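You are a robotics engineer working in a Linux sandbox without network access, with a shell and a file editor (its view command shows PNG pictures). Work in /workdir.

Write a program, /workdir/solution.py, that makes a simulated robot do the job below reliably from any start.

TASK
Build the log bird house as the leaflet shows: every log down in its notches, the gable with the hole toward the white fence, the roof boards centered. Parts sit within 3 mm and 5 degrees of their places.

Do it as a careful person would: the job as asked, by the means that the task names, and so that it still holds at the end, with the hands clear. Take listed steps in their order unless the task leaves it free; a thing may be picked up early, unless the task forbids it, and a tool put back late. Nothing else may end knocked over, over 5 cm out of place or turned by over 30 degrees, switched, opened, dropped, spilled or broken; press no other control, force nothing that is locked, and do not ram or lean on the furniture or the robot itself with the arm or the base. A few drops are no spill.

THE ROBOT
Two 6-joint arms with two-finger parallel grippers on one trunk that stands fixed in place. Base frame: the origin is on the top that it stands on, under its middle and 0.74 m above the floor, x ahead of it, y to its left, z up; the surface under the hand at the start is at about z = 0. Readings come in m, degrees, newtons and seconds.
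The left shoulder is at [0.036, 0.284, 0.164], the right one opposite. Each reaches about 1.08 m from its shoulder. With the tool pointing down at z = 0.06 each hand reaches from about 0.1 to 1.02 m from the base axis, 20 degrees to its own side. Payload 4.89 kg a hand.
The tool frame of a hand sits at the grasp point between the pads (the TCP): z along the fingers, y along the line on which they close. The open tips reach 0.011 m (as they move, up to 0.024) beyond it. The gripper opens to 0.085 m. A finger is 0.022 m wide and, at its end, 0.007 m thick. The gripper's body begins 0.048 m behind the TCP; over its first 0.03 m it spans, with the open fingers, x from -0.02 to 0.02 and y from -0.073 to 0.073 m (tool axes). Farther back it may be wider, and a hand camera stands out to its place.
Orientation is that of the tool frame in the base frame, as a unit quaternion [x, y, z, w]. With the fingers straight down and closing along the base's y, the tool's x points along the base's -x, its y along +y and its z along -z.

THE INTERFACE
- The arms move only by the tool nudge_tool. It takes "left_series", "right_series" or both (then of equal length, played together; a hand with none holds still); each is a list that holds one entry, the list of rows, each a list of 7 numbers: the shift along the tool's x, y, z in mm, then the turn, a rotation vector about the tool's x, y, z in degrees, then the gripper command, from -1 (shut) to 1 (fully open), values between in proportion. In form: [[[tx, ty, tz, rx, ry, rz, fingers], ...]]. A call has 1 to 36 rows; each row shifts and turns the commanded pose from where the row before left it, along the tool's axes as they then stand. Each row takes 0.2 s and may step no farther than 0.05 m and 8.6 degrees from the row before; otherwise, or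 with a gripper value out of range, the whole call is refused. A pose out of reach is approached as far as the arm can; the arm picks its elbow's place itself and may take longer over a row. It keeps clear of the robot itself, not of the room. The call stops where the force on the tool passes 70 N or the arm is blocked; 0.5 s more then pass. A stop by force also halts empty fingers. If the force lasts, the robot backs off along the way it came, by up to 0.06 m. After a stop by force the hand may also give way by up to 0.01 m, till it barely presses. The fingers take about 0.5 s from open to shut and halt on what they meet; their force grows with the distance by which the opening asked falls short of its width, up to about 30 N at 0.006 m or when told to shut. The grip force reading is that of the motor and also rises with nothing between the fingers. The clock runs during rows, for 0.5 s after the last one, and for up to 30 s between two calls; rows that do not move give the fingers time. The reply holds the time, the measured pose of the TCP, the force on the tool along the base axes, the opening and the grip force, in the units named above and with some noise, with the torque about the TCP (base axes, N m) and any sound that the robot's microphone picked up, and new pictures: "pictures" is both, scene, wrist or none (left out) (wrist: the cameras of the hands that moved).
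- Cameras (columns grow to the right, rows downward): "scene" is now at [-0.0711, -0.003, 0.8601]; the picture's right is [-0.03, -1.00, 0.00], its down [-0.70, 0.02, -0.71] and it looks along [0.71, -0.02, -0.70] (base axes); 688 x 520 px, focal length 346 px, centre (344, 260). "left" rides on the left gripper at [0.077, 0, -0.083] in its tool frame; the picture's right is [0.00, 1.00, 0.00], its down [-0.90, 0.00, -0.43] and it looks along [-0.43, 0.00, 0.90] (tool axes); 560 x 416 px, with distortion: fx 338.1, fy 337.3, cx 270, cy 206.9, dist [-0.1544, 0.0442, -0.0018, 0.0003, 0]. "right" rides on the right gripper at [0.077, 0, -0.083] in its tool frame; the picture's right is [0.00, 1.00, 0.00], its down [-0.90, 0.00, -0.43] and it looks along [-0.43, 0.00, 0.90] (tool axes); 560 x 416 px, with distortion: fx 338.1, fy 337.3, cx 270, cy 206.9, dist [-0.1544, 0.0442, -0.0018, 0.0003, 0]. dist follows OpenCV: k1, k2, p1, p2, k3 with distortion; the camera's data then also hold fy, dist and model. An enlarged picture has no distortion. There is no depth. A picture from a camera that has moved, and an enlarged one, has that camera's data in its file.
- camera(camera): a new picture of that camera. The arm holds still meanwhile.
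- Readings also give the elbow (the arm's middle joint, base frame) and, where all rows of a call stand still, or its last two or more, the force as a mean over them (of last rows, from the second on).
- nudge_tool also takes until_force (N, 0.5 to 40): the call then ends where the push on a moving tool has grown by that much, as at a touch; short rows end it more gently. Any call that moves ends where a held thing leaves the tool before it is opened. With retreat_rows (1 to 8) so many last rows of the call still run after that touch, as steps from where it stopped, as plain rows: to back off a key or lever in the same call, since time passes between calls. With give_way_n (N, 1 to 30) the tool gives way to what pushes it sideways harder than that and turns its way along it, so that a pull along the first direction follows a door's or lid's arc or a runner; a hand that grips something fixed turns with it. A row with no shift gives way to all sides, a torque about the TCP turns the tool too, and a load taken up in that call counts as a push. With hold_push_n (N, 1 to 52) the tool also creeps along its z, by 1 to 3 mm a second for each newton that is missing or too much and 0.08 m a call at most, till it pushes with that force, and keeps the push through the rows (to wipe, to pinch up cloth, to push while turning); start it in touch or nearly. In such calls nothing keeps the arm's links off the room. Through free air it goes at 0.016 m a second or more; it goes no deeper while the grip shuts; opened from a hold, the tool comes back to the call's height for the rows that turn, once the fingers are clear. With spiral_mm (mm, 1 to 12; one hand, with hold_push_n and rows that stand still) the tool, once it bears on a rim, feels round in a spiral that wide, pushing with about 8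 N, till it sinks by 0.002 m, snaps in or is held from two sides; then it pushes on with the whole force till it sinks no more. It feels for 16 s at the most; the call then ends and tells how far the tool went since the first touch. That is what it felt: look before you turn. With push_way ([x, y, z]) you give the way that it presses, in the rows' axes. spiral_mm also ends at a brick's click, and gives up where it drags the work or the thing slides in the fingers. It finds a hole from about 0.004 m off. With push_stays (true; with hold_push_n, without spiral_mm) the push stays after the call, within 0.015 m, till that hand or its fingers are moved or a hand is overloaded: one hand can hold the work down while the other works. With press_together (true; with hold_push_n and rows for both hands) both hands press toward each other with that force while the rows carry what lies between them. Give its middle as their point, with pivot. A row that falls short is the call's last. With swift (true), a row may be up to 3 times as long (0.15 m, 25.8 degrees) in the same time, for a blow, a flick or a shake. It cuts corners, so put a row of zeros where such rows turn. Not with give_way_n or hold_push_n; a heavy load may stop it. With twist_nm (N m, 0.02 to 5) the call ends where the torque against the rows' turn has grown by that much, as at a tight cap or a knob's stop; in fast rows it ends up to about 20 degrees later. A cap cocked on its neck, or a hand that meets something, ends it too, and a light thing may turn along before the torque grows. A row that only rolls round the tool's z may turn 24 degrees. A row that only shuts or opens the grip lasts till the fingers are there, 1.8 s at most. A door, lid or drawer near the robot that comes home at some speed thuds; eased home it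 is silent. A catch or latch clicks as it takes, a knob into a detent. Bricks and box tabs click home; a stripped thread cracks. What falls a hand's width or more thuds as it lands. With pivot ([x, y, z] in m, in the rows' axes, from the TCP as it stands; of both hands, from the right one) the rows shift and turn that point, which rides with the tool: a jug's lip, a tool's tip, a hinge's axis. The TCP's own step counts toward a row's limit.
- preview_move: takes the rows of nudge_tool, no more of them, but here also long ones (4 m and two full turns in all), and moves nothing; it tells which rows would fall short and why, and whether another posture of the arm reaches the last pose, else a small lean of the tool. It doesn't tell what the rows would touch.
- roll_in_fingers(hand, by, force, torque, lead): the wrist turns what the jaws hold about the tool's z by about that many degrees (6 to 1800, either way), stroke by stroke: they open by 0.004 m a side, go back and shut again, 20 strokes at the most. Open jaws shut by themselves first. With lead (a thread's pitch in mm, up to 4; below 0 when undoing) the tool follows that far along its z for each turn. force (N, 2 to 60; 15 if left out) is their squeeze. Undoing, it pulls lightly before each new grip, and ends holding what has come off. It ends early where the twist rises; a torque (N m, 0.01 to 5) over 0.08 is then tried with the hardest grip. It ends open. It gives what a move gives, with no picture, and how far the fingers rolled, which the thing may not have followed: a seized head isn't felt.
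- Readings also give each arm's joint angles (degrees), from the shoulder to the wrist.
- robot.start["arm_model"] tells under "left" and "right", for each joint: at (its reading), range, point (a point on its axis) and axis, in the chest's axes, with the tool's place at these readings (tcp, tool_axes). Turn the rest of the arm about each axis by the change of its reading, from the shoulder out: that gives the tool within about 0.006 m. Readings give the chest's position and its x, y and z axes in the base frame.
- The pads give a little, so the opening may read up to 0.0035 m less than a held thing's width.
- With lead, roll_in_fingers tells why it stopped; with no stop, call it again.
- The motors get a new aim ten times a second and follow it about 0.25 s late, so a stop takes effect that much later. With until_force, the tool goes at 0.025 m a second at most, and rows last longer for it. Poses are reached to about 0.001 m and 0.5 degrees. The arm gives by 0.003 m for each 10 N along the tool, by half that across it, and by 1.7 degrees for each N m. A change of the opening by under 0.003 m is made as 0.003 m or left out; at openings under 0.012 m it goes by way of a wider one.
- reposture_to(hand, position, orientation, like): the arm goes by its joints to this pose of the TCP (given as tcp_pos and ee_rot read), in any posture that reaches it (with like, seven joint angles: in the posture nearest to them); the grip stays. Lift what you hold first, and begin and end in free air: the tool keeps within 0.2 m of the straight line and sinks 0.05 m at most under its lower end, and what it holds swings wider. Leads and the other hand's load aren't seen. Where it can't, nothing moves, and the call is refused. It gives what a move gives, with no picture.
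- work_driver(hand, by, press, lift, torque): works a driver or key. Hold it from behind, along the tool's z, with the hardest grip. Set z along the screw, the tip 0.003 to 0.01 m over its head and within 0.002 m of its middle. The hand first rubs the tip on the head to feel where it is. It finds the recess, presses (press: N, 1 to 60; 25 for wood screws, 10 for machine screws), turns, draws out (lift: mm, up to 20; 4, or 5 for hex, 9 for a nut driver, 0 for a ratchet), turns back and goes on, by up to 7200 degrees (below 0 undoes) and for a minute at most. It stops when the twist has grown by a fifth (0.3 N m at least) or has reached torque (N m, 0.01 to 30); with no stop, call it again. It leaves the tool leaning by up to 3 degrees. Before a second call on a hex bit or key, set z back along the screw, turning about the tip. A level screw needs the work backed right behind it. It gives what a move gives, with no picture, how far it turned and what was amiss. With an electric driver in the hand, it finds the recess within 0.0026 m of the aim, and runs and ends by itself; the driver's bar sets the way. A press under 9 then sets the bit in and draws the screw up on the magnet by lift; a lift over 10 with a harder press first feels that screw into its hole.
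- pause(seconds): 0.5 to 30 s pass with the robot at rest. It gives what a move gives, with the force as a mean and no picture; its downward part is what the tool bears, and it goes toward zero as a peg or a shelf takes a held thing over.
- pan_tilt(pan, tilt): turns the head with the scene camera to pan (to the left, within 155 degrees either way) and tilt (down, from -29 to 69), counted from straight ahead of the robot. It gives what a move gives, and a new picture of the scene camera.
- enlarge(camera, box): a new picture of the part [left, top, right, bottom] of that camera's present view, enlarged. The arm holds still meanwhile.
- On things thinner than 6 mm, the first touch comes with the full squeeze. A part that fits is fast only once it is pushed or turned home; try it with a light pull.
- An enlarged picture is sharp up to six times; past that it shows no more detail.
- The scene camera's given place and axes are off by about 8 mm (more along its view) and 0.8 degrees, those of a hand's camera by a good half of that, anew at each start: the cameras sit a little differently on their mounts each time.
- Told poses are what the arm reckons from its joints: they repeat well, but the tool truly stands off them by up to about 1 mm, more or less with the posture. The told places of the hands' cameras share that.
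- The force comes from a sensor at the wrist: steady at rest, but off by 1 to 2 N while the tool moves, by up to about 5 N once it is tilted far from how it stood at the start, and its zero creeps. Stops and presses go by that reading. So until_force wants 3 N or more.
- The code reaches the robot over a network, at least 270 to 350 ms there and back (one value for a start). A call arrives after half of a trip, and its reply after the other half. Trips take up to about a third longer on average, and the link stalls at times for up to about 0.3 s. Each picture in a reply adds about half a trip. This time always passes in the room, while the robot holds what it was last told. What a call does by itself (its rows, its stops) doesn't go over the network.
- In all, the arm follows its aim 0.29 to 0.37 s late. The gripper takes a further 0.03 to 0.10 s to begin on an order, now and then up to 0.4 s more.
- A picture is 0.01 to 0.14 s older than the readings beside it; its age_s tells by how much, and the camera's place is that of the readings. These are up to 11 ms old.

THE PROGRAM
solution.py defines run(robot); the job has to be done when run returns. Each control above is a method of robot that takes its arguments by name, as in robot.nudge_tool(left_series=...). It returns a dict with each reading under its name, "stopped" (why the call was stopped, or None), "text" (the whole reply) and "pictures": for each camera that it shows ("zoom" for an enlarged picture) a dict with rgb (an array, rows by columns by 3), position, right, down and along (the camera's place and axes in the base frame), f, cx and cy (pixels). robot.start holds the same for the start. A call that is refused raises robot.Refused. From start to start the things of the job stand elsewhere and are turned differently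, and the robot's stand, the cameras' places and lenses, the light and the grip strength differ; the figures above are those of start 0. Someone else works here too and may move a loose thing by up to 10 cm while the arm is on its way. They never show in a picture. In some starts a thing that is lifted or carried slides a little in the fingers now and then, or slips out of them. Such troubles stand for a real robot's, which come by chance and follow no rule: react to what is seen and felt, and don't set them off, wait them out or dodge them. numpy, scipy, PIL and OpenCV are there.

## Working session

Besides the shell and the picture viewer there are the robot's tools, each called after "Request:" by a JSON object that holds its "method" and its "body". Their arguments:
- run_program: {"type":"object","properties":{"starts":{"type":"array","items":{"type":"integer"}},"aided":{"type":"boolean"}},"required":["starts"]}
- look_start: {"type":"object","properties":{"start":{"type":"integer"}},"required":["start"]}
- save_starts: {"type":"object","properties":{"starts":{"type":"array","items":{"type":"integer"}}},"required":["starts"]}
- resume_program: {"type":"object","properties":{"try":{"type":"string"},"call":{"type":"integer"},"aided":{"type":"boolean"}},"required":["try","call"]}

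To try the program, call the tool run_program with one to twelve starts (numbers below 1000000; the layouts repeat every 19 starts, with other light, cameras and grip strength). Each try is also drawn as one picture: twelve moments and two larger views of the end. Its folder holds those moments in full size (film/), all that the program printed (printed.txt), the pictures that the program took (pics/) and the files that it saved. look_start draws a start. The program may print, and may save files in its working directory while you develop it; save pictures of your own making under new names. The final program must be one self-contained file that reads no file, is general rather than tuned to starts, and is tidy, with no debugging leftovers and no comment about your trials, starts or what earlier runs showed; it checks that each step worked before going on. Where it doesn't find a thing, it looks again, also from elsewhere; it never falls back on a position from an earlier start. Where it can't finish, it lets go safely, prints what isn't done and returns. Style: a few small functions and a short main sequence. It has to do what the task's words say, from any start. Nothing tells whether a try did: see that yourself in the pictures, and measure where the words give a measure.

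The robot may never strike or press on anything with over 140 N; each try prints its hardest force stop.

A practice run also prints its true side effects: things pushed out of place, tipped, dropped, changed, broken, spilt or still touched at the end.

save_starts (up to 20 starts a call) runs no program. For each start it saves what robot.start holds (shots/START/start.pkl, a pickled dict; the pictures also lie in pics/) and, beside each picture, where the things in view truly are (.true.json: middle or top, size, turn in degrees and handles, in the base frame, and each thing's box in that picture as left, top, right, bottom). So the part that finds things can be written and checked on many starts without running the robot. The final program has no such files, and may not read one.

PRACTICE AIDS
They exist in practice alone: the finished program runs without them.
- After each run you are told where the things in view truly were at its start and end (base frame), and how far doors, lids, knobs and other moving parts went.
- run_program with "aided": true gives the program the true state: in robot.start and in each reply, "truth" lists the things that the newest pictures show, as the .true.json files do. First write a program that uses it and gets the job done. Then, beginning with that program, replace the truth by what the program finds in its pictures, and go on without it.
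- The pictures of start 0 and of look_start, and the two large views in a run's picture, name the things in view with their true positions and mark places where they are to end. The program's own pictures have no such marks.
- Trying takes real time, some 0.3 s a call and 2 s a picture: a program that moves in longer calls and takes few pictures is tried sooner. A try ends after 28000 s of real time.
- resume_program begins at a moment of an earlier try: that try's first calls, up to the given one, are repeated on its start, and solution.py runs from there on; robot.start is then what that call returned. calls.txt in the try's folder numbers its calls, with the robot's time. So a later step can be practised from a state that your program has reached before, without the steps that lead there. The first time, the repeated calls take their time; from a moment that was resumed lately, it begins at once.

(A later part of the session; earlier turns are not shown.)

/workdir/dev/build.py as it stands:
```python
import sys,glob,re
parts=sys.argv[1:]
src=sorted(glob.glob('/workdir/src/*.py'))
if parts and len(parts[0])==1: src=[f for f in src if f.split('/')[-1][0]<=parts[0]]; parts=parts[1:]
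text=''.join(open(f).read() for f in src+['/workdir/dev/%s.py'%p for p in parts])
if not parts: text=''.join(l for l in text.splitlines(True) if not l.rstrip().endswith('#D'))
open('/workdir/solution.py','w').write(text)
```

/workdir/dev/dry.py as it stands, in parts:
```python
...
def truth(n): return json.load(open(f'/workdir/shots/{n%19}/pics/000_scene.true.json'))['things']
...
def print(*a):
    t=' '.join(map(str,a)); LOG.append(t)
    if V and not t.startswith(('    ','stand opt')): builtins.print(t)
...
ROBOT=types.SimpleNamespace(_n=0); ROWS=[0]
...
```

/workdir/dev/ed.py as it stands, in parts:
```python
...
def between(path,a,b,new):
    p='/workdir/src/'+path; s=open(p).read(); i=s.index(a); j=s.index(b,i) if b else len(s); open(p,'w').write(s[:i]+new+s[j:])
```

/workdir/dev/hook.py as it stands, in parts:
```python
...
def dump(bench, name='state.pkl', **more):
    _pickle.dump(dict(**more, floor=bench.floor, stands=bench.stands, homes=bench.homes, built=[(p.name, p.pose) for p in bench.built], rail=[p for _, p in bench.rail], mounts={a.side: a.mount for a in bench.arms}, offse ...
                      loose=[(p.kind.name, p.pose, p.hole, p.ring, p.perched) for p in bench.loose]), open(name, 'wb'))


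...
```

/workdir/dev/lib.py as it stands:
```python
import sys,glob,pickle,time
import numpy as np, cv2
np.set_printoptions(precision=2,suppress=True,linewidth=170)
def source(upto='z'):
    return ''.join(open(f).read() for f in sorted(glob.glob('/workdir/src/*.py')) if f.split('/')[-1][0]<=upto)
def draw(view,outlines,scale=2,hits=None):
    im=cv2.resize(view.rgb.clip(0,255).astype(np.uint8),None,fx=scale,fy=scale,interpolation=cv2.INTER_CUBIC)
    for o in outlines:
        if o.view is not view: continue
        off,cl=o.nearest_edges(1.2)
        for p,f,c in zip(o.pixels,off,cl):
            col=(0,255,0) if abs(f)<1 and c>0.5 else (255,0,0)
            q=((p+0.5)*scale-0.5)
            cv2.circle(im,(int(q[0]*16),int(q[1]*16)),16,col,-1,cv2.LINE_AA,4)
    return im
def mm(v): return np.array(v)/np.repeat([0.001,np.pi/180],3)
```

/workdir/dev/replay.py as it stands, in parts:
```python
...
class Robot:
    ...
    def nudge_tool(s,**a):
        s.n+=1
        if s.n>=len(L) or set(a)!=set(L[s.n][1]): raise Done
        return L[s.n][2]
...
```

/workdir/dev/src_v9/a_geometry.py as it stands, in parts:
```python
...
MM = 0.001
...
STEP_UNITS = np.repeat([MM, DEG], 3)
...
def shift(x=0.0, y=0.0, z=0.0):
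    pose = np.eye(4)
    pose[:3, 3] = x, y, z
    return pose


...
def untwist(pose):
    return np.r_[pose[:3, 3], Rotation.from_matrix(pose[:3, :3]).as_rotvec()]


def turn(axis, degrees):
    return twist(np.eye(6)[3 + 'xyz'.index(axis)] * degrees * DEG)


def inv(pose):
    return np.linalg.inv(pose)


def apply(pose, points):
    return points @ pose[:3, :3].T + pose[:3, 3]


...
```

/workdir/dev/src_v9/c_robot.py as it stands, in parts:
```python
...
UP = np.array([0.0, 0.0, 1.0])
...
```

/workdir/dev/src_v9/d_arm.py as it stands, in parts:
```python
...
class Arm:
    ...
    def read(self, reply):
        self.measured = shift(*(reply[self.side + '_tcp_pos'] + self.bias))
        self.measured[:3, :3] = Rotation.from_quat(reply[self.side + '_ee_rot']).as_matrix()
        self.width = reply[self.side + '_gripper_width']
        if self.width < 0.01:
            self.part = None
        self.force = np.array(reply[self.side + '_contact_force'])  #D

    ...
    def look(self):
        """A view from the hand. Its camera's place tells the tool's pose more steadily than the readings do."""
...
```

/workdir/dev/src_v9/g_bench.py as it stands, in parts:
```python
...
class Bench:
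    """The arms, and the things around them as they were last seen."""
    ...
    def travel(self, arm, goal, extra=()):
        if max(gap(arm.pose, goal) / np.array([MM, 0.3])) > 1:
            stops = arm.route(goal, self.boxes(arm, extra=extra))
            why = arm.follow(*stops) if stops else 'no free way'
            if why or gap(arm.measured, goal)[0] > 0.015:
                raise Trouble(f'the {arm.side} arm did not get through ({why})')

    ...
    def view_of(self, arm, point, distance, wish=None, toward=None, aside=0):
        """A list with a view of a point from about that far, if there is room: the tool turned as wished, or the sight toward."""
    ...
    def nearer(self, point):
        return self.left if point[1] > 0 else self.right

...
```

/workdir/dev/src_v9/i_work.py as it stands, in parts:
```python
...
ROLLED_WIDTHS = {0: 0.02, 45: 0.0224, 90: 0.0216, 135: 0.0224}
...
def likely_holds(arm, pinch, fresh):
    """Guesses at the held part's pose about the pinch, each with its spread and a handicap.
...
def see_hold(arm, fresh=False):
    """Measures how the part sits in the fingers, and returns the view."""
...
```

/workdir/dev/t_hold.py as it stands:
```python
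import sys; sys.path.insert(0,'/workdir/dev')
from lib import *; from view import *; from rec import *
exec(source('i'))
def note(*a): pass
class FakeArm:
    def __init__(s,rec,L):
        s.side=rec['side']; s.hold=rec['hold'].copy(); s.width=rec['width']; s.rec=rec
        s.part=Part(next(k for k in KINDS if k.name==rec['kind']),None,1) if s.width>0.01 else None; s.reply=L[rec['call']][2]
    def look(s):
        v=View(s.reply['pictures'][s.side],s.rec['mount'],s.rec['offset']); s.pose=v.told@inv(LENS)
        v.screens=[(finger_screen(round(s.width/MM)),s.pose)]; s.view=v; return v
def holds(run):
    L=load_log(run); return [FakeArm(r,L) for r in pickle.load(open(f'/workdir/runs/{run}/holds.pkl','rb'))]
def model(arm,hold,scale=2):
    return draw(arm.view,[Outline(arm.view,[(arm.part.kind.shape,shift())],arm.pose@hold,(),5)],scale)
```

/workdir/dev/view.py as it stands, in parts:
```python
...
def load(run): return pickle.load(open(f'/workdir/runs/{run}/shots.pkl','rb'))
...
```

```bash
cd /workdir; cat dev/ed.py; python3 - <<'E'
exec(open('/workdir/dev/ed.py').read())
between('i_work.py','def likely_holds','def see_hold','''def likely_holds(arm, pinch, fresh):
    """Guesses at the held part's pose about the pinch, each with its spread and a handicap.

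    The part may have slid down or pivoted, and seldom along itself; in a fresh hold it may also be rolled, or held far along.
    """
    kind, expected = arm.part.kind, inv(pinch) @ arm.pose @ arm.hold
    slides = np.arange((-7 if fresh else 3) * MM, max(4 * MM, -apply(expected, kind.corners)[:, 2].min()), 5 * MM)
    rolls = [roll for roll, width in ROLLED_WIDTHS.items() if abs(arm.width - width) < 1.3 * MM and fresh and kind.is_round]
    lengthwise = [(along, 9, abs(along) / 8) for along in range(-72, 73, 18)] if fresh else [(0, 0.6, 0), (0, 9, 14)]
    for (along, play, handicap), roll in itertools.product(lengthwise, rolls or [0]):
        pose = expected @ shift(along * MM) @ turn('x', roll)
        yield pose, (play, 1.5, 0.5, 0.1, 0.15, 1), handicap
        for slide, pivot in itertools.product(slides, (0.15, 14)):
            yield shift(z=slide) @ pose, (play, 1.5, 2.5, 0.1, pivot, 1), handicap + 6 + pivot / 4


''')
E
grep -n "def see_hold" -B3 -A3 src/i_work.py
cat > dev/t_hold3.py <<'E'
# chains the non-fresh holds from the recorded fresh one, and prints where the result differs from the record or from the fresh hold
exec(open('/workdir/dev/t_hold.py').read())
import builtins
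np.set_printoptions(precision=1,suppress=True,linewidth=170)
for run in sys.argv[1:]:
    cur={}; first={}
    for a in holds(run):
        r=a.rec
        if r['fresh'] or not a.part: cur[a.side]=first[a.side]=r['after']; continue
        lines=[]; print=lambda *x: lines.append(x); a.hold=cur[a.side]
        try: see_hold(a)
        except Trouble as e: lines.append(str(e))
        step=untwist(inv(cur[a.side])@a.hold)/STEP_UNITS; cur[a.side]=a.hold
        new,old=(untwist(inv(first[a.side])@h)/STEP_UNITS for h in (a.hold,r['after']))
        if abs(new-old).max()>0.7 or abs(step).max()>0.8: builtins.print(run[4:],r['call'],r['kind'][:5],'new',new[[0,2,4]],'old',old[[0,2,4]],lines[0][0],lines[0][2],flush=True)
E
export OMP_NUM_THREADS=1 OPENBLAS_NUM_THREADS=1
time (python3 dev/t_hold3.py $(ls -d runs/021_* | xargs -n1 basename) > /tmp/h1 & python3 dev/t_hold3.py $(ls -d runs/023_* | xargs -n1 basename) > /tmp/h2; wait); cat /tmp/h1 /tmp/h2
```

```text
def sub(path, old, new):
    p='/workdir/src/'+path; s=open(p).read(); assert s.count(old)==1,(path,old,s.count(old)); open(p,'w').write(s.replace(old,new))
def between(path,a,b,new):
    p='/workdir/src/'+path; s=open(p).read(); i=s.index(a); j=s.index(b,i) if b else len(s); open(p,'w').write(s[:i]+new+s[j:])
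35-            yield shift(z=slide) @ pose, (play, 1.5, 2.5, 0.1, pivot, 1), handicap + 6 + pivot / 4
36-
37-
38:def see_hold(arm, fresh=False):
39-    """Measures how the part sits in the fingers, and returns the view."""
40-    view = arm.look()
41-    if not arm.part:
start190 95 short new [0.  0.2 0. ] old [0.7 0.9 0.1]     held 0.71 w 19.9 [19. 14. 11.  5.]
start190 131 long  new [-0.  -3.2  0. ] old [-0.9 -2.7 -0. ]     held 0.71 w 19.9 [21. 20. 18. 17.]
start190 133 long  new [ 0.  -3.1  0.1] old [-0.9 -2.7 -0. ]     held 0.63 w 19.9 [17. 11.  8.  3.]
start190 295 short new [-0.2 -2.6 -1.5] old [-0.2 -2.7 -1.5]     held 0.76 w 19.9 [21.  9.  8.  8.]
start190 383 gable new [-0.1 -5.4 -0. ] old [-0.2 -6.1 -1.3]     held 0.86 w 19.6 [53. 52. 50. 50.]
start190 385 gable new [-0.1 -5.3 -0.1] old [-0.2 -6.  -1.3]     held 0.87 w 19.6 [59. 53. 50. 45.]
start190 503 roof  new [ 0.  -3.5 -0. ] old [-1.5 -2.4 -2.2]     held 0.86 w 38.1 [27. 27. 13. 12.]
start190 505 roof  new [ 0.1 -3.4 -0.1] old [-1.4 -2.3 -2.2]     held 0.82 w 38.1 [29. 27. 23. 16.]
start192 190 long  new [ 0.1  0.3 -0. ] old [1. 0. 0.]     held 0.78 w 19.8 [31. 24. 21. 11.]
start192 192 long  new [-0.1  0.4 -0.1] old [1.  0.1 0. ]     held 0.75 w 19.8 [27. 21. 17. 13.]
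start201 188 long  new [-0. -3. -0.] old [-0. -3. -0.]     held 0.78 w 20.1 [28. 28. 24. 21.]
start201 349 long  new [-0.3 -3.2 -0. ] old [-0.4 -3.3 -0. ]     held 0.77 w 20.1 [29. 27. 26. 26.]
start202 78 short new [ 0.  -0.2  0. ] old [ 1.  -0.8  0.1]     held 0.67 w 20.1 [19. 13. 10. -0.]
start202 296 long  new [0.  0.1 0. ] old [ 0.8 -0.2  0.1]     held 0.68 w 20.1 [19. 13. 12. 10.]
start204 357 long  new [-1.1  0.3 -0.5] old [-1.3  0.4 -0.1]     held 0.77 w 20.0 [20. 20. 13. 11.]
start204 390 gable new [-0.1 -1.   0.2] old [-0.2 -1.   0.2]     held 0.81 w 20.0 [42. 41. 37. 28.]
start204 498 long  new [-0.2  0.2  0. ] old [-1.7  1.5 -0. ]     held 0.72 w 20.0 [30. 22. 21. 20.]
start204 500 long  new [-0.6  0.6 -0. ] old [-1.7  1.7 -0. ]     held 0.73 w 20.0 [28. 21. 21. 16.]
start204 530 roof  new [-0.2 -1.3  2.4] old [-0.1 -1.3  2.4]     held 0.93 w 38.0 [54. 40.  2. -3.]
start208 205 short new [-0.2 -3.5  0. ] old [-0.3 -3.6  0. ]     held 0.74 w 20.0 [19. 19. 16. 15.]
start208 242 long  new [-0.2 -1.7 -1. ] old [-0.2 -1.7 -1. ]     held 0.73 w 20.0 [14. 12. 10.  4.]
start208 475 long  new [-0.1 -3.   1.6] old [-0.1 -3.   1.6]     held 0.83 w 20.0 [47. 32. 31. 22.]
start208 552 roof  new [ 0.1 -3.4 -3.4] old [-0.  -3.3 -3.8]     held 0.97 w 38.1 [46. 32. 27. 27.]
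start1000 343 long  new [-0.  -2.7 -0. ] old [-0.  -2.7 -0. ]     held 0.76 w 20.0 [22. 22. 18. 15.]
start1001 335 gable new [-0.7 -0.5  1. ] old [-0.7 -0.5  1.1]     held 0.93 w 19.9 [31. 31. 29. 17.]
start1004 114 short new [-0.  -1.2  0.1] old [-0.  -1.2  0.1]     held 0.70 w 20.0 [20. 17. 17. 16.]
start1004 185 short new [ 0.1 -1.3  0. ] old [ 0.1 -1.4  0. ]     held 0.65 w 20.0 [13. 11.  7. -1.]
start1004 218 long  new [ 0.8 -0.2  0.1] old [ 0.9 -0.3  0.1]     held 0.79 w 20.0 [39. 30. 27. 24.]
start1004 258 short new [-0.3 -2.3  0.1] old [-0.3 -2.3  0.1]     held 0.73 w 20.0 [28. 27. 25. 17.]
start1004 279 short new [-0.1 -2.4 -1.4] old [-0.1 -2.4 -1.4]     held 0.79 w 20.0 [25. 22. 11.  8.]
start1004 478 roof  new [-0.2 -1.6  2.3] old [-0.2 -1.6  2.3]     held 0.93 w 38.0 [57. 43.  7. -1.]
start1005 336 gable new [-0.   0.7 -1.1] old [-0.   0.8 -1.2]     held 0.78 w 19.7 [23. 21. 19. 13.]
start1006 600 roof  new [-0.1  0.1 -0.1] old [-1.   0.  -0.1]     held 0.77 w 38.1 [41. 33. 30. 26.]
start988 77 short new [-0.4 -1.3 -2.1] old [-0.1 -1.6 -2.1]     held 0.69 w 20.0 [12.  3. -2. -2.]
start988 203 short new [-0.  -2.6 -1.6] old [ 0.6 -2.4 -0. ]     held 0.73 w 20.0 [18. 12.  9.  9.]
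start988 205 short new [-0.  -2.6 -1.6] old [ 0.5 -2.4 -0.1]     held 0.77 w 20.0 [33. 27. 23. 19.]
start988 238 long  new [-0.2 -1.2 -0. ] old [-0.2 -1.2 -0. ]     held 0.77 w 20.0 [27. 23. 22. 12.]
start990 250 short new [ 1.  -0.6 -0. ] old [ 1.2 -0.3 -0. ]     held 0.78 w 20.0 [24. 23. 18. 18.]
start990 363 gable new [ 0.  0. -0.] old [-3.1 -0.3  2.4]     held 0.68 w 19.6 [19. 18. 13. 11.]
start990 365 gable new [ 0. -0. -0.] old [-2.8 -0.4  2.4]     held 0.70 w 19.6 [21.  8.  7.  7.]
start990 368 gable new [ 0.  -0.1 -0.1] old [-5.2 -0.4  2.4]     held 0.61 w 19.6 [12.  5.  2. -1.]
start990 370 gable new [ 0.1  0.  -0.1] old [-2.7 -0.5  2.4]     held 0.66 w 19.6 [17. 10.  7.  1.]
start990 372 gable new [ 0.   0.2 -0.1] old [-2.9 -0.4  2.4]     held 0.67 w 19.6 [17. 10.  4.  2.]
start990 375 gable new [ 0.   0.1 -0.1] old [-2.9 -0.4  2.4]     held 0.64 w 19.6 [15.  8.  6. -0.]
start990 378 gable new [ 0.   0.1 -0.1] old [-5.2 -0.5  2.4]     held 0.66 w 19.6 [17. 11.  5.  3.]
start990 381 gable new [ 0.   0.  -0.1] old [-2.8 -0.4  2.4]     held 0.67 w 19.6 [17. 12.  7.  3.]
start990 384 gable new [ 0.   0.2 -0.1] old [-2.9 -0.4  2.4]     held 0.69 w 19.6 [20. 14.  9.  4.]
start990 509 roof  new [ 0.8  1.3 -3. ] old [-0.8  1.8 -4.4]     held 0.84 w 37.9 [20.  7.  2. -1.]
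start990 511 roof  new [ 0.8  1.4 -3.1] old [-0.6  2.  -4.4]     held 0.84 w 37.9 [29. 20. 18. 12.]
start993 140 long  new [ 0.  0. -0.] old [ 0.9 -0.4  0. ]     held 0.61 w 20.1 [12.  6.  4.  2.]
start993 142 long  new [-0.   0.  -0.1] old [ 0.9 -0.4  0. ]     held 0.55 w 20.1 [ 6. -0. -4. -8.]
start993 229 long  new [-0.1 -2.5  0. ] old [-0.1 -2.5  0. ]     held 0.81 w 20.1 [30. 30. 27. 20.]
start993 350 gable new [-0.1 -0.1 -0. ] old [-2.2  0.6  0. ]     held 0.62 w 20.1 [13. 10.  8.  1.]
start993 352 gable new [-0.1 -0.1 -0. ] old [-4.1  0.1  0. ]     held 0.64 w 20.1 [15.  9.  9.  1.]
start993 354 gable new [-0.1 -0.2 -0. ] old [-4.5 -0.2  0. ]     held 0.66 w 20.1 [17. 10.  9.  2.]
start993 442 gable new [ 0.3 -0.2 -0.1] old [ 1.7 -1.3 -0.1]     held 0.67 w 20.1 [27. 20. 16. 16.]
start993 444 gable new [ 0.4 -0.3 -0.1] old [ 1.7 -1.4 -0.2]     held 0.65 w 20.1 [23. 16. 14. 11.]
start993 492 roof  new [-0.2 -2.3  3.1] old [-0.2 -2.4  3.1]     held 0.83 w 38.0 [ 41.  29.  -3. -22.]
start993 563 roof  new [ 0.4 -2.1 -3.7] old [ 0.4 -2.1 -3.7]     held 0.92 w 38.0 [27. 13.  9.  2.]
start994 247 long  new [-0.2 -0.4 -0. ] old [-1.9 -0.1 -0. ]     held 0.78 w 20.1 [27. 23. 22. 21.]
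start994 249 long  new [-0.8 -0.7 -0. ] old [-1.9 -0.1 -0.1]     held 0.78 w 20.1 [27. 19. 18. 17.]
start994 252 long  new [-0.8 -0.8 -0. ] old [-1.9 -0.1 -0.1]     held 0.78 w 20.1 [28. 22. 21. 15.]
start995 234 long  new [-0.   0.1 -0.1] old [ 0.9 -0.1 -0. ]     held 0.64 w 19.9 [15.  9.  8.  1.]
start998 139 long  new [-0.1 -1.9 -0. ] old [-0.2 -2.5  0. ]     held 0.83 w 20.1 [31. 29. 28. 28.]
start998 416 roof  new [ 0.4 -3.  -4.1] old [ 0.2 -2.8 -4.4]     held 0.92 w 38.1 [29. 15.  5.  4.]
real	2m21.984s
user	4m27.505s
sys	0m1.091s
```

```bash
cd /workdir; sed -i 's/\[(0, 0.6, 0), (0, 9, 14)\]/[(0, 0.6, 0), (0, 9, 18)]/' src/i_work.py; ls runs/023_start990 | grep -v "^n[0-9]\|^state" ; cat runs/023_start990/printed.txt | tail -8 | cut -c1-300; cat dev/rec.py; python3 - <<'E'
import sys; sys.path.insert(0,'/workdir/dev')
from rec import *
import pickle
f=open('/workdir/runs/023_start990/log.pkl','rb'); L=[]
while True:
    try: L.append(pickle.load(f))
    except EOFError: break
for n in (417,418,419,420,421): print(n,{k:v for k,v in L[n][1].items() if 'series' not in k},len(list(L[n][1].values())[0][0]),L[n][2]['right_tcp_pos'],L[n][2]['right_ee_rot'])
E
```

```text
calls.txt
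film
film.png
holds.pkl
log.pkl
out.txt
pics
printed.txt
solution.py
stray554_roof.pkl
Looking again: the part slipped out of the right hand.
Looking again: the gable with the hole does not go down.
Looking again: the part slipped out of the left hand.
The bird house is built.
import pickle,glob,cv2
def load_log(run):
    d=f'/workdir/runs/{run}'
    out=[]
    with open(d+'/log.pkl','rb') as f:
        while True:
            try: out.append(pickle.load(f))
            except EOFError: break
    files={}
    for p in sorted(glob.glob(d+'/pics/*.png'),key=lambda p:int(p.split('/')[-1].split('_')[0])):
        files.setdefault(p.split('_')[-1][:-4],[]).append(p)
    class Pic(dict):
        def __missing__(self,k):
            if k=='rgb': return cv2.imread(self['file'])[:,:,::-1].copy()
            raise KeyError(k)
    for name,args,r in out:
        for c in r['pictures']:
            r['pictures'][c]=Pic(r['pictures'][c]); r['pictures'][c]['file']=files[c].pop(0) if files.get(c) else None
    return out
417 {'pictures': 'none'} 4 [0.7967, 0.0376, 0.1494] [0.738, 0.675, 0.001, -0.001]
418 {'pictures': 'wrist'} 1 [0.7969, 0.0372, 0.1494] [0.738, 0.675, 0.001, -0.001]
419 {'pictures': 'none', 'until_force': 4} 11 [0.7966, 0.0371, 0.1358] [0.738, 0.675, 0.004, 0.002]
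420 {'pictures': 'none'} 2 [0.7966, 0.0371, 0.1337] [0.738, 0.675, 0.004, 0.002]
421 {'pictures': 'none'} 1 [0.7966, 0.0371, 0.1337] [0.738, 0.675, 0.004, 0.002]
```

```bash
cd /workdir; ls shots/0 shots/0/pics; python3 -c "
import json,glob
for f in glob.glob('shots/0/pics/*scene*.true.json'):
    d=json.load(open(f)); 
    for t in (d if isinstance(d,list) else d.get('things',d))[:20]: print(t)
"; ls runs | grep 022; cat runs/022*/printed.txt | head -30 | cut -c1-400
```

```text
shots/0:
pics
start.pkl

shots/0/pics:
000_left.json
000_left.png
000_left.true.json
000_right.json
000_right.png
000_right.true.json
000_scene.json
000_scene.png
000_scene.true.json
{'name': 'bird house floor', 'centre': [0.824, 0.031, 0.022], 'size': [0.18, 0.235, 0.043], 'yaw': 93.0, 'tilt': 0, 'foot_top_z': [0.0, 0.043], 'box': [297, 225, 352, 280]}
{'name': 'short log', 'centre': [0.71, -0.106, 0.011], 'size': [0.15, 0.02, 0.022], 'yaw': 174.0, 'tilt': 0, 'foot_top_z': [0.0, 0.022], 'box': [360, 258, 367, 292]}
{'name': 'short log', 'centre': [0.721, -0.192, 0.011], 'size': [0.15, 0.02, 0.022], 'yaw': -159.0, 'tilt': 0, 'foot_top_z': [0.0, 0.022], 'box': [377, 256, 403, 287]}
{'name': 'short log', 'centre': [0.738, -0.331, 0.011], 'size': [0.15, 0.02, 0.022], 'yaw': 7.0, 'tilt': 0, 'foot_top_z': [0.0, 0.022], 'box': [419, 251, 440, 287]}
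{'name': 'short log', 'centre': [0.719, -0.272, 0.011], 'size': [0.15, 0.02, 0.022], 'yaw': 171.0, 'tilt': 0, 'foot_top_z': [0.0, 0.022], 'box': [409, 255, 417, 292]}
{'name': 'short log', 'centre': [0.685, -0.479, 0.011], 'size': [0.15, 0.02, 0.022], 'yaw': 5.0, 'tilt': 0, 'foot_top_z': [0.0, 0.022], 'box': [465, 261, 490, 298]}
{'name': 'short log', 'centre': [0.687, -0.407, 0.011], 'size': [0.15, 0.02, 0.022], 'yaw': 159.0, 'tilt': 0, 'foot_top_z': [0.0, 0.022], 'box': [449, 261, 461, 298]}
{'name': 'long log', 'centre': [0.907, -0.117, 0.011], 'size': [0.18, 0.02, 0.022], 'yaw': 178.0, 'tilt': 0, 'foot_top_z': [0.0, 0.022], 'box': [359, 220, 367, 256]}
{'name': 'long log', 'centre': [0.926, -0.173, 0.011], 'size': [0.18, 0.02, 0.022], 'yaw': 173.0, 'tilt': 0, 'foot_top_z': [0.0, 0.022], 'box': [374, 217, 380, 252]}
{'name': 'long log', 'centre': [0.919, -0.219, 0.011], 'size': [0.18, 0.02, 0.022], 'yaw': -180.0, 'tilt': 0, 'foot_top_z': [0.0, 0.022], 'box': [384, 217, 396, 253]}
{'name': 'long log', 'centre': [0.918, -0.266, 0.011], 'size': [0.18, 0.02, 0.022], 'yaw': -179.0, 'tilt': 0, 'foot_top_z': [0.0, 0.022], 'box': [395, 217, 409, 253]}
{'name': 'long log', 'centre': [0.921, -0.469, 0.011], 'size': [0.18, 0.02, 0.022], 'yaw': -152.0, 'tilt': 0, 'foot_top_z': [0.0, 0.022], 'box': [437, 218, 474, 249]}
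{'name': 'long log', 'centre': [0.929, -0.344, 0.011], 'size': [0.18, 0.02, 0.022], 'yaw': 25.0, 'tilt': 0, 'foot_top_z': [0.0, 0.022], 'box': [406, 217, 439, 249]}
{'name': 'long log', 'centre': [0.835, 0.163, 0.011], 'size': [0.18, 0.02, 0.022], 'yaw': -176.0, 'tilt': 0, 'foot_top_z': [0.0, 0.022], 'box': [282, 233, 289, 272]}
{'name': 'entrance gable', 'centre': [0.73, 0.285, 0.03], 'size': [0.168, 0.02, 0.061], 'yaw': 102.0, 'tilt': 0, 'foot_top_z': [0.0, 0.061], 'box': [219, 261, 272, 282]}
{'name': 'plain gable', 'centre': [0.654, 0.206, 0.03], 'size': [0.168, 0.02, 0.061], 'yaw': 79.0, 'tilt': 0, 'foot_top_z': [0.0, 0.061], 'box': [240, 277, 294, 299]}
022_start0
start <class 'list'> 16
    ['bird house floor', 'short log', 'short log', 'short log', 'short log', 'short log', 'short log', 'long log', 'long log', 'long log', 'long log', 'long log', 'long log', 'long log', 'entrance gable', 'plain gable']
    []
wrist <class 'list'> 16
    ['bird house floor', 'short log', 'short log', 'short log', 'short log', 'short log', 'short log', 'long log', 'long log', 'long log', 'long log', 'long log', 'long log', 'long log', 'entrance gable', 'plain gable']
    []
zoom <class 'list'> 16
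    ['bird house floor', 'short log', 'short log', 'short log', 'short log', 'short log', 'short log', 'long log', 'long log', 'long log', 'long log', 'long log', 'long log', 'long log', 'entrance gable', 'plain gable']
    []
```

```bash
cd /workdir; cat runs/022_start0/solution.py; python3 - <<'E'
import json,glob
names=set()
for f in glob.glob('/workdir/shots/*/pics/*.true.json'):
    d=json.load(open(f)); d=d if isinstance(d,list) else d.get('things')
    for t in d: names.add((f.split('_')[-1][:5],t['name']))
    if len(d)<16 and 'scene' not in f and any('board' in t['name'] for t in d): print(f,[t for t in d if 'board' in t['name']][:1])
print(sorted(names))
E
```

```text
def run(robot):
    def show(tag, r):
        t = r.get('truth')
        things = t['things'] if isinstance(t, dict) and 'things' in t else t
        print(tag, type(t), len(things) if things else things)
        print('   ', str([x['name'] if isinstance(x, dict) else x for x in things or []])[:900])
        print('   ', str([x for x in things or [] if isinstance(x, dict) and 'board' in x['name']])[:900])
    show('start', robot.start)
    r = robot.nudge_tool(left_series=[[[-30, 15, 0, 0, 0, 0, 1]] * 9], pictures='wrist')
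    show('wrist', r)
    r = robot.enlarge(camera='left', box=[180, 130, 380, 280])
    show('zoom', r)
[('left.', 'bird house floor'), ('left.', 'entrance gable'), ('left.', 'green roof board'), ('left.', 'long log'), ('left.', 'plain gable'), ('left.', 'short log'), ('right', 'bird house floor'), ('right', 'entrance gable'), ('right', 'green roof board'), ('right', 'long log'), ('right', 'plain gable'), ('right', 'short log'), ('scene', 'bird house floor'), ('scene', 'entrance gable'), ('scene', 'green roof board'), ('scene', 'long log'), ('scene', 'plain gable'), ('scene', 'short log')]
```

```bash
cd /workdir; python3 - <<'E'
import json,glob,collections
for f in sorted(glob.glob('/workdir/shots/*/pics/*.true.json')):
    d=json.load(open(f)); d=d if isinstance(d,list) else d.get('things')
    if any('board' in t['name'] for t in d): print(f[15:],len(d),dict(collections.Counter(t['name'] for t in d)),[t for t in d if 'board' in t['name']][:1])
E
```

```text
998/pics/000_left.true.json 16 {'bird house floor': 1, 'short log': 6, 'long log': 6, 'entrance gable': 1, 'plain gable': 1, 'green roof board': 1} [{'name': 'green roof board', 'centre': [0.934, 0.126, 0.005], 'size': [0.038, 0.18, 0.009], 'yaw': 89.0, 'tilt': 0, 'foot_top_z': [0.0, 0.009], 'box': [258, 298, 282, 372]}]
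998/pics/000_right.true.json 16 {'bird house floor': 1, 'short log': 6, 'long log': 6, 'entrance gable': 1, 'plain gable': 1, 'green roof board': 1} [{'name': 'green roof board', 'centre': [0.934, 0.126, 0.005], 'size': [0.038, 0.18, 0.009], 'yaw': 89.0, 'tilt': 0, 'foot_top_z': [0.0, 0.009]}]
998/pics/000_scene.true.json 16 {'bird house floor': 1, 'short log': 6, 'long log': 6, 'entrance gable': 1, 'plain gable': 1, 'green roof board': 1} [{'name': 'green roof board', 'centre': [0.934, 0.126, 0.005], 'size': [0.038, 0.18, 0.009], 'yaw': 89.0, 'tilt': 0, 'foot_top_z': [0.0, 0.009], 'box': [272, 206, 284, 238]}]
```

```bash
cd /workdir; cp solution.py /tmp/solution_dev_v9.py; cat > solution.py <<'E'
def run(robot):
    def show(tag, r):
        things = r.get('truth') or []
        print(tag, len(things), [(x['name'][:7], 'box' in x) for x in things])
    show('start', robot.start)
    show('pan', robot.pan_tilt(pan=120, tilt=-20))
    up = [[[0, 0, 0, 0, 8, 0, 1]] * 12]
    show('up', robot.nudge_tool(left_series=up, right_series=up, pictures='wrist'))
    show('scene', robot.camera(camera='scene'))
    back = [[[0, 0, 0, 0, -8, 0, 1]] * 12 + [[-30, 15, 0, 0, 0, 0, 1]] * 9]
    show('back', robot.nudge_tool(left_series=back, pictures='none'))
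    show('zoom', robot.enlarge(camera='left', box=[180, 130, 380, 280]))
    show('left', robot.camera(camera='left'))
E
```

```text
(no output)
```

Request:
{"method": "run_program", "body": {"starts": [0], "aided": true}}

```text
start 0: the program ran to its end; ended at 12 s after 6 calls; force stops 0; side effects: none; picture: runs/025_start0/film.png
truly, at the start (base frame, m): bird house floor middle [0.824, 0.031, 0.022], turned 93.0 degrees; short log middle [0.71, -0.106, 0.011], turned 174.0 degrees; short log middle [0.721, -0.192, 0.011], turned -159.0 degrees; short log middle [0.738, -0.331, 0.011], turned 7.0 degrees; short log middle [0.719, -0.272, 0.011], turned 171.0 degrees; short log middle [0.685, -0.479, 0.011], turned 5.0 degrees; short log middle [0.687, -0.407, 0.011], turned 159.0 degrees; long log middle [0.907, -0.117, 0.011], turned 178.0 degrees; long log middle [0.926, -0.173, 0.011], turned 173.0 degrees; long log middle [0.919, -0.219, 0.011], turned -180.0 degrees; long log middle [0.918, -0.266, 0.011], turned -179.0 degrees; long log middle [0.921, -0.469, 0.011], turned -152.0 degrees; long log middle [0.929, -0.344, 0.011], turned 25.0 degrees; long log middle [0.835, 0.163, 0.011], turned -176.0 degrees; entrance gable middle [0.73, 0.285, 0.03], turned 102.0 degrees; plain gable middle [0.654, 0.206, 0.03], turned 79.0 degrees
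truly, at the end (base frame, m): bird house floor middle [0.824, 0.031, 0.022], turned 93.0 degrees; short log middle [0.721, -0.192, 0.011], turned -159.0 degrees; short log middle [0.738, -0.331, 0.011], turned 7.0 degrees; short log middle [0.719, -0.272, 0.011], turned 171.0 degrees; short log middle [0.687, -0.407, 0.011], turned 159.0 degrees; long log middle [0.907, -0.117, 0.011], turned 178.0 degrees; long log middle [0.926, -0.173, 0.011], turned 173.0 degrees; long log middle [0.919, -0.219, 0.011], turned -180.0 degrees; long log middle [0.835, 0.163, 0.011], turned -176.0 degrees; green roof board middle [0.871, 0.235, 0.005], turned 93.0 degrees; green roof board middle [0.885, 0.304, 0.005], turned 84.0 degrees; green roof board middle [0.875, 0.38, 0.005], turned 94.0 degrees; green roof board middle [0.893, 0.511, 0.005], turned 77.0 degrees; bird house leaflet middle [0.465, 0.042, 0.133], turned 98.0 degrees
start 16 [('bird ho', False), ('short l', False), ('short l', False), ('short l', False), ('short l', False), ('short l', False), ('short l', False), ('long lo', False), ('long lo', False), ('long lo', False), ('long lo', False), ('long lo', False), ('long lo', False), ('long lo', False), ('entranc', False), ('plain g', False)]
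pan 16 [('bird ho', False), ('short l', False), ('short l', False), ('short l', False), ('short l', False), ('short l', False), ('short l', False), ('long lo', False), ('long lo', False), ('long lo', False), ('long lo', False), ('long lo', False), ('long lo', False), ('long lo', False), ('entranc', False), ('plain g', False)]
up 5 [('short l', False), ('short l', False), ('short l', False), ('short l', False), ('bird ho', False)]
scene 5 [('short l', False), ('short l', False), ('short l', False), ('short l', False), ('bird ho', False)]
back 5 [('short l', False), ('short l', False), ('short l', False), ('short l', False), ('bird ho', False)]
zoom 5 [('short l', False), ('short l', False), ('short l', False), ('short l', False), ('bird ho', False)]
left 14 [('bird ho', False), ('short l', False), ('short l', False), ('short l', False), ('short l', False), ('long lo', False), ('long lo', False), ('long lo', False), ('long lo', False), ('green r', False), ('green r', False), ('green r', False), ('green r', False), ('bird ho', False)]
```

```bash
cd /workdir
cat > dev/truth.py <<'E'


_puts, _put, _init, _run2 = [], put, Bench.__init__, run


def _keep_bench(self, robot):
    global BENCH
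    BENCH = self
    _init(self, robot)


Bench.__init__ = _keep_bench


def put(bench, arm, place, flip):
    first = ROBOT._n
    try:
        _put(bench, arm, place, flip)
    finally:
        _puts.append(dict(first=first, last=ROBOT._n, name=place.name, pose=place.pose, side=arm.side, flip=flip, hold=arm.hold, floor=bench.floor, mount=arm.mount, offset=arm.offset))
        _pickle.dump(_puts, open('puts.pkl', 'wb'))


def run(robot):
    _run2(robot)
    bench, last = BENCH, ROBOT._n
    ROBOT.camera(camera='scene')
    ROBOT.pan_tilt(pan=120, tilt=-20)
    top = apply(bench.floor, UP * 0.155)
    arm = bench.nearer(top)
    other = bench.other(arm)
    other.play([other.rest @ turn('y', 7 * k) for k in range(1, 13)])
    other.look()
    other.rest = other.pose
    for far in (0.15, 0.12):
        bench.view_of(arm, top, far, toward=-UP)
    bench.travel(arm, arm.rest)
    print('measured after call', last)
E
python3 dev/build.py j hook truth; python3 -c "
import ast;ast.parse(open('/workdir/solution.py').read())"; cat dev/dry.py | head -60
```

```text
# kinematic dry run of the planner: python3 dev/dry.py [-v] layouts...
import sys; sys.path.insert(0,'/workdir/dev')
from lib import *
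import json, types, builtins
exec(source('j'))
exec('def xyyaw'+open('/workdir/dev/hook.py').read().split('def xyyaw')[1].split('_notes')[0])
def truth(n): return json.load(open(f'/workdir/shots/{n%19}/pics/000_scene.true.json'))['things']
def floor_of(n):
    fl=truth(n)[0]; return shift(*fl['centre'][:2])@turn('z',fl['yaw']-90)@shift(-0.0175)
CB={0:.031,1:.04,2:.03,3:.03,4:-.02,5:.027,6:.03,7:.045,8:.097,9:-.017,10:-.09,11:-.08}
LF={0:(563,58,-171.5),1:(554,-58,176),2:(572,69,174),3:(554,-60,180),4:(554,-45,174),5:(566,-62,176),6:(539,68,177),7:(541,113,180),8:(557,42,-175),9:(563,-14,-177),10:(563,-120,-178),11:(555,-40,-177)}
BOARDS=pickle.load(open('/workdir/dev/boards.pkl','rb'))
V='-v' in sys.argv; LOG=[]
def print(*a):
    t=' '.join(map(str,a)); LOG.append(t)
    if V and not t.startswith(('    ','stand opt')): builtins.print(t)
note=dump=lambda *a:None
ROBOT=types.SimpleNamespace(_n=0); ROWS=[0]
def play(self,poses,**o):
    if len(poses): self.pose=self.measured=poses[-1]
    ROWS[0]+=len(poses)+5; self.force=0
    if self.asked>0: self.width=self.asked
    elif not self.part and not getattr(self,'got',0): self.width=0
Arm.play=play
def grip(self,opening):
    self.asked=opening; self.got=opening==0; self.width=opening or 0.003
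Arm.grip=grip
Arm.look=lambda self: None
class Fit:
    def __init__(s,views,bodies,guess,*a): s.pose=guess; s.match=1; s.support=10; s.outlines=[1]
stands_out=lambda *a: True
def close_on(arm,grasp,tool):
    arm.follow(tool); arm.asked=0; arm.width=grasp.width*MM; arm.got=1
see_hold=lambda arm,fresh=False: None
see_house=lambda *a: None
Bench.sits=lambda *a: True
Bench.find_house=lambda self: [v for v in self.views_around(apply(self.floor, UP * 0.05))]
Arm.look=lambda self: types.SimpleNamespace(screens=[])
def find_stands(self):
    for arm in self.arms: self.travel(arm,arm.rest)
Bench.find_stands=find_stands
_set_down=set_down
def set_down(bench,arm):
    part=arm.part; keep=[]
    global choose_spot
    cs=choose_spot
    def wrap(*a): keep.append(cs(*a)); return keep[0]
    choose_spot=wrap
    try: r=_set_down(bench,arm)
    finally: choose_spot=cs
    part.pose=keep[0]; part.penalty=0; part.tried=[]; bench.loose.append(part); return r
_drag=drag
def drag(bench,part,*pull):
    _drag(bench,part,*pull); part.pose=pull[3]@part.pose; part.penalty=0; part.tried=[]
Bench.take_stock=lambda self,spots: None
def make(n):
    st=pickle.load(open(f'/workdir/shots/{n}/start.pkl','rb'))
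    b=Bench(types.SimpleNamespace(start=st)); b.floor=floor_of(n)
    lf=LF.get(n,(555,0,180)); b.stands=[shift(.066,CB.get(n,0.03)),shift(lf[0]*MM,lf[1]*MM)@turn('z',lf[2])]; b.homes=list(b.stands)
    b.rail=moved(shift(0,-0.62),RAIL)
```

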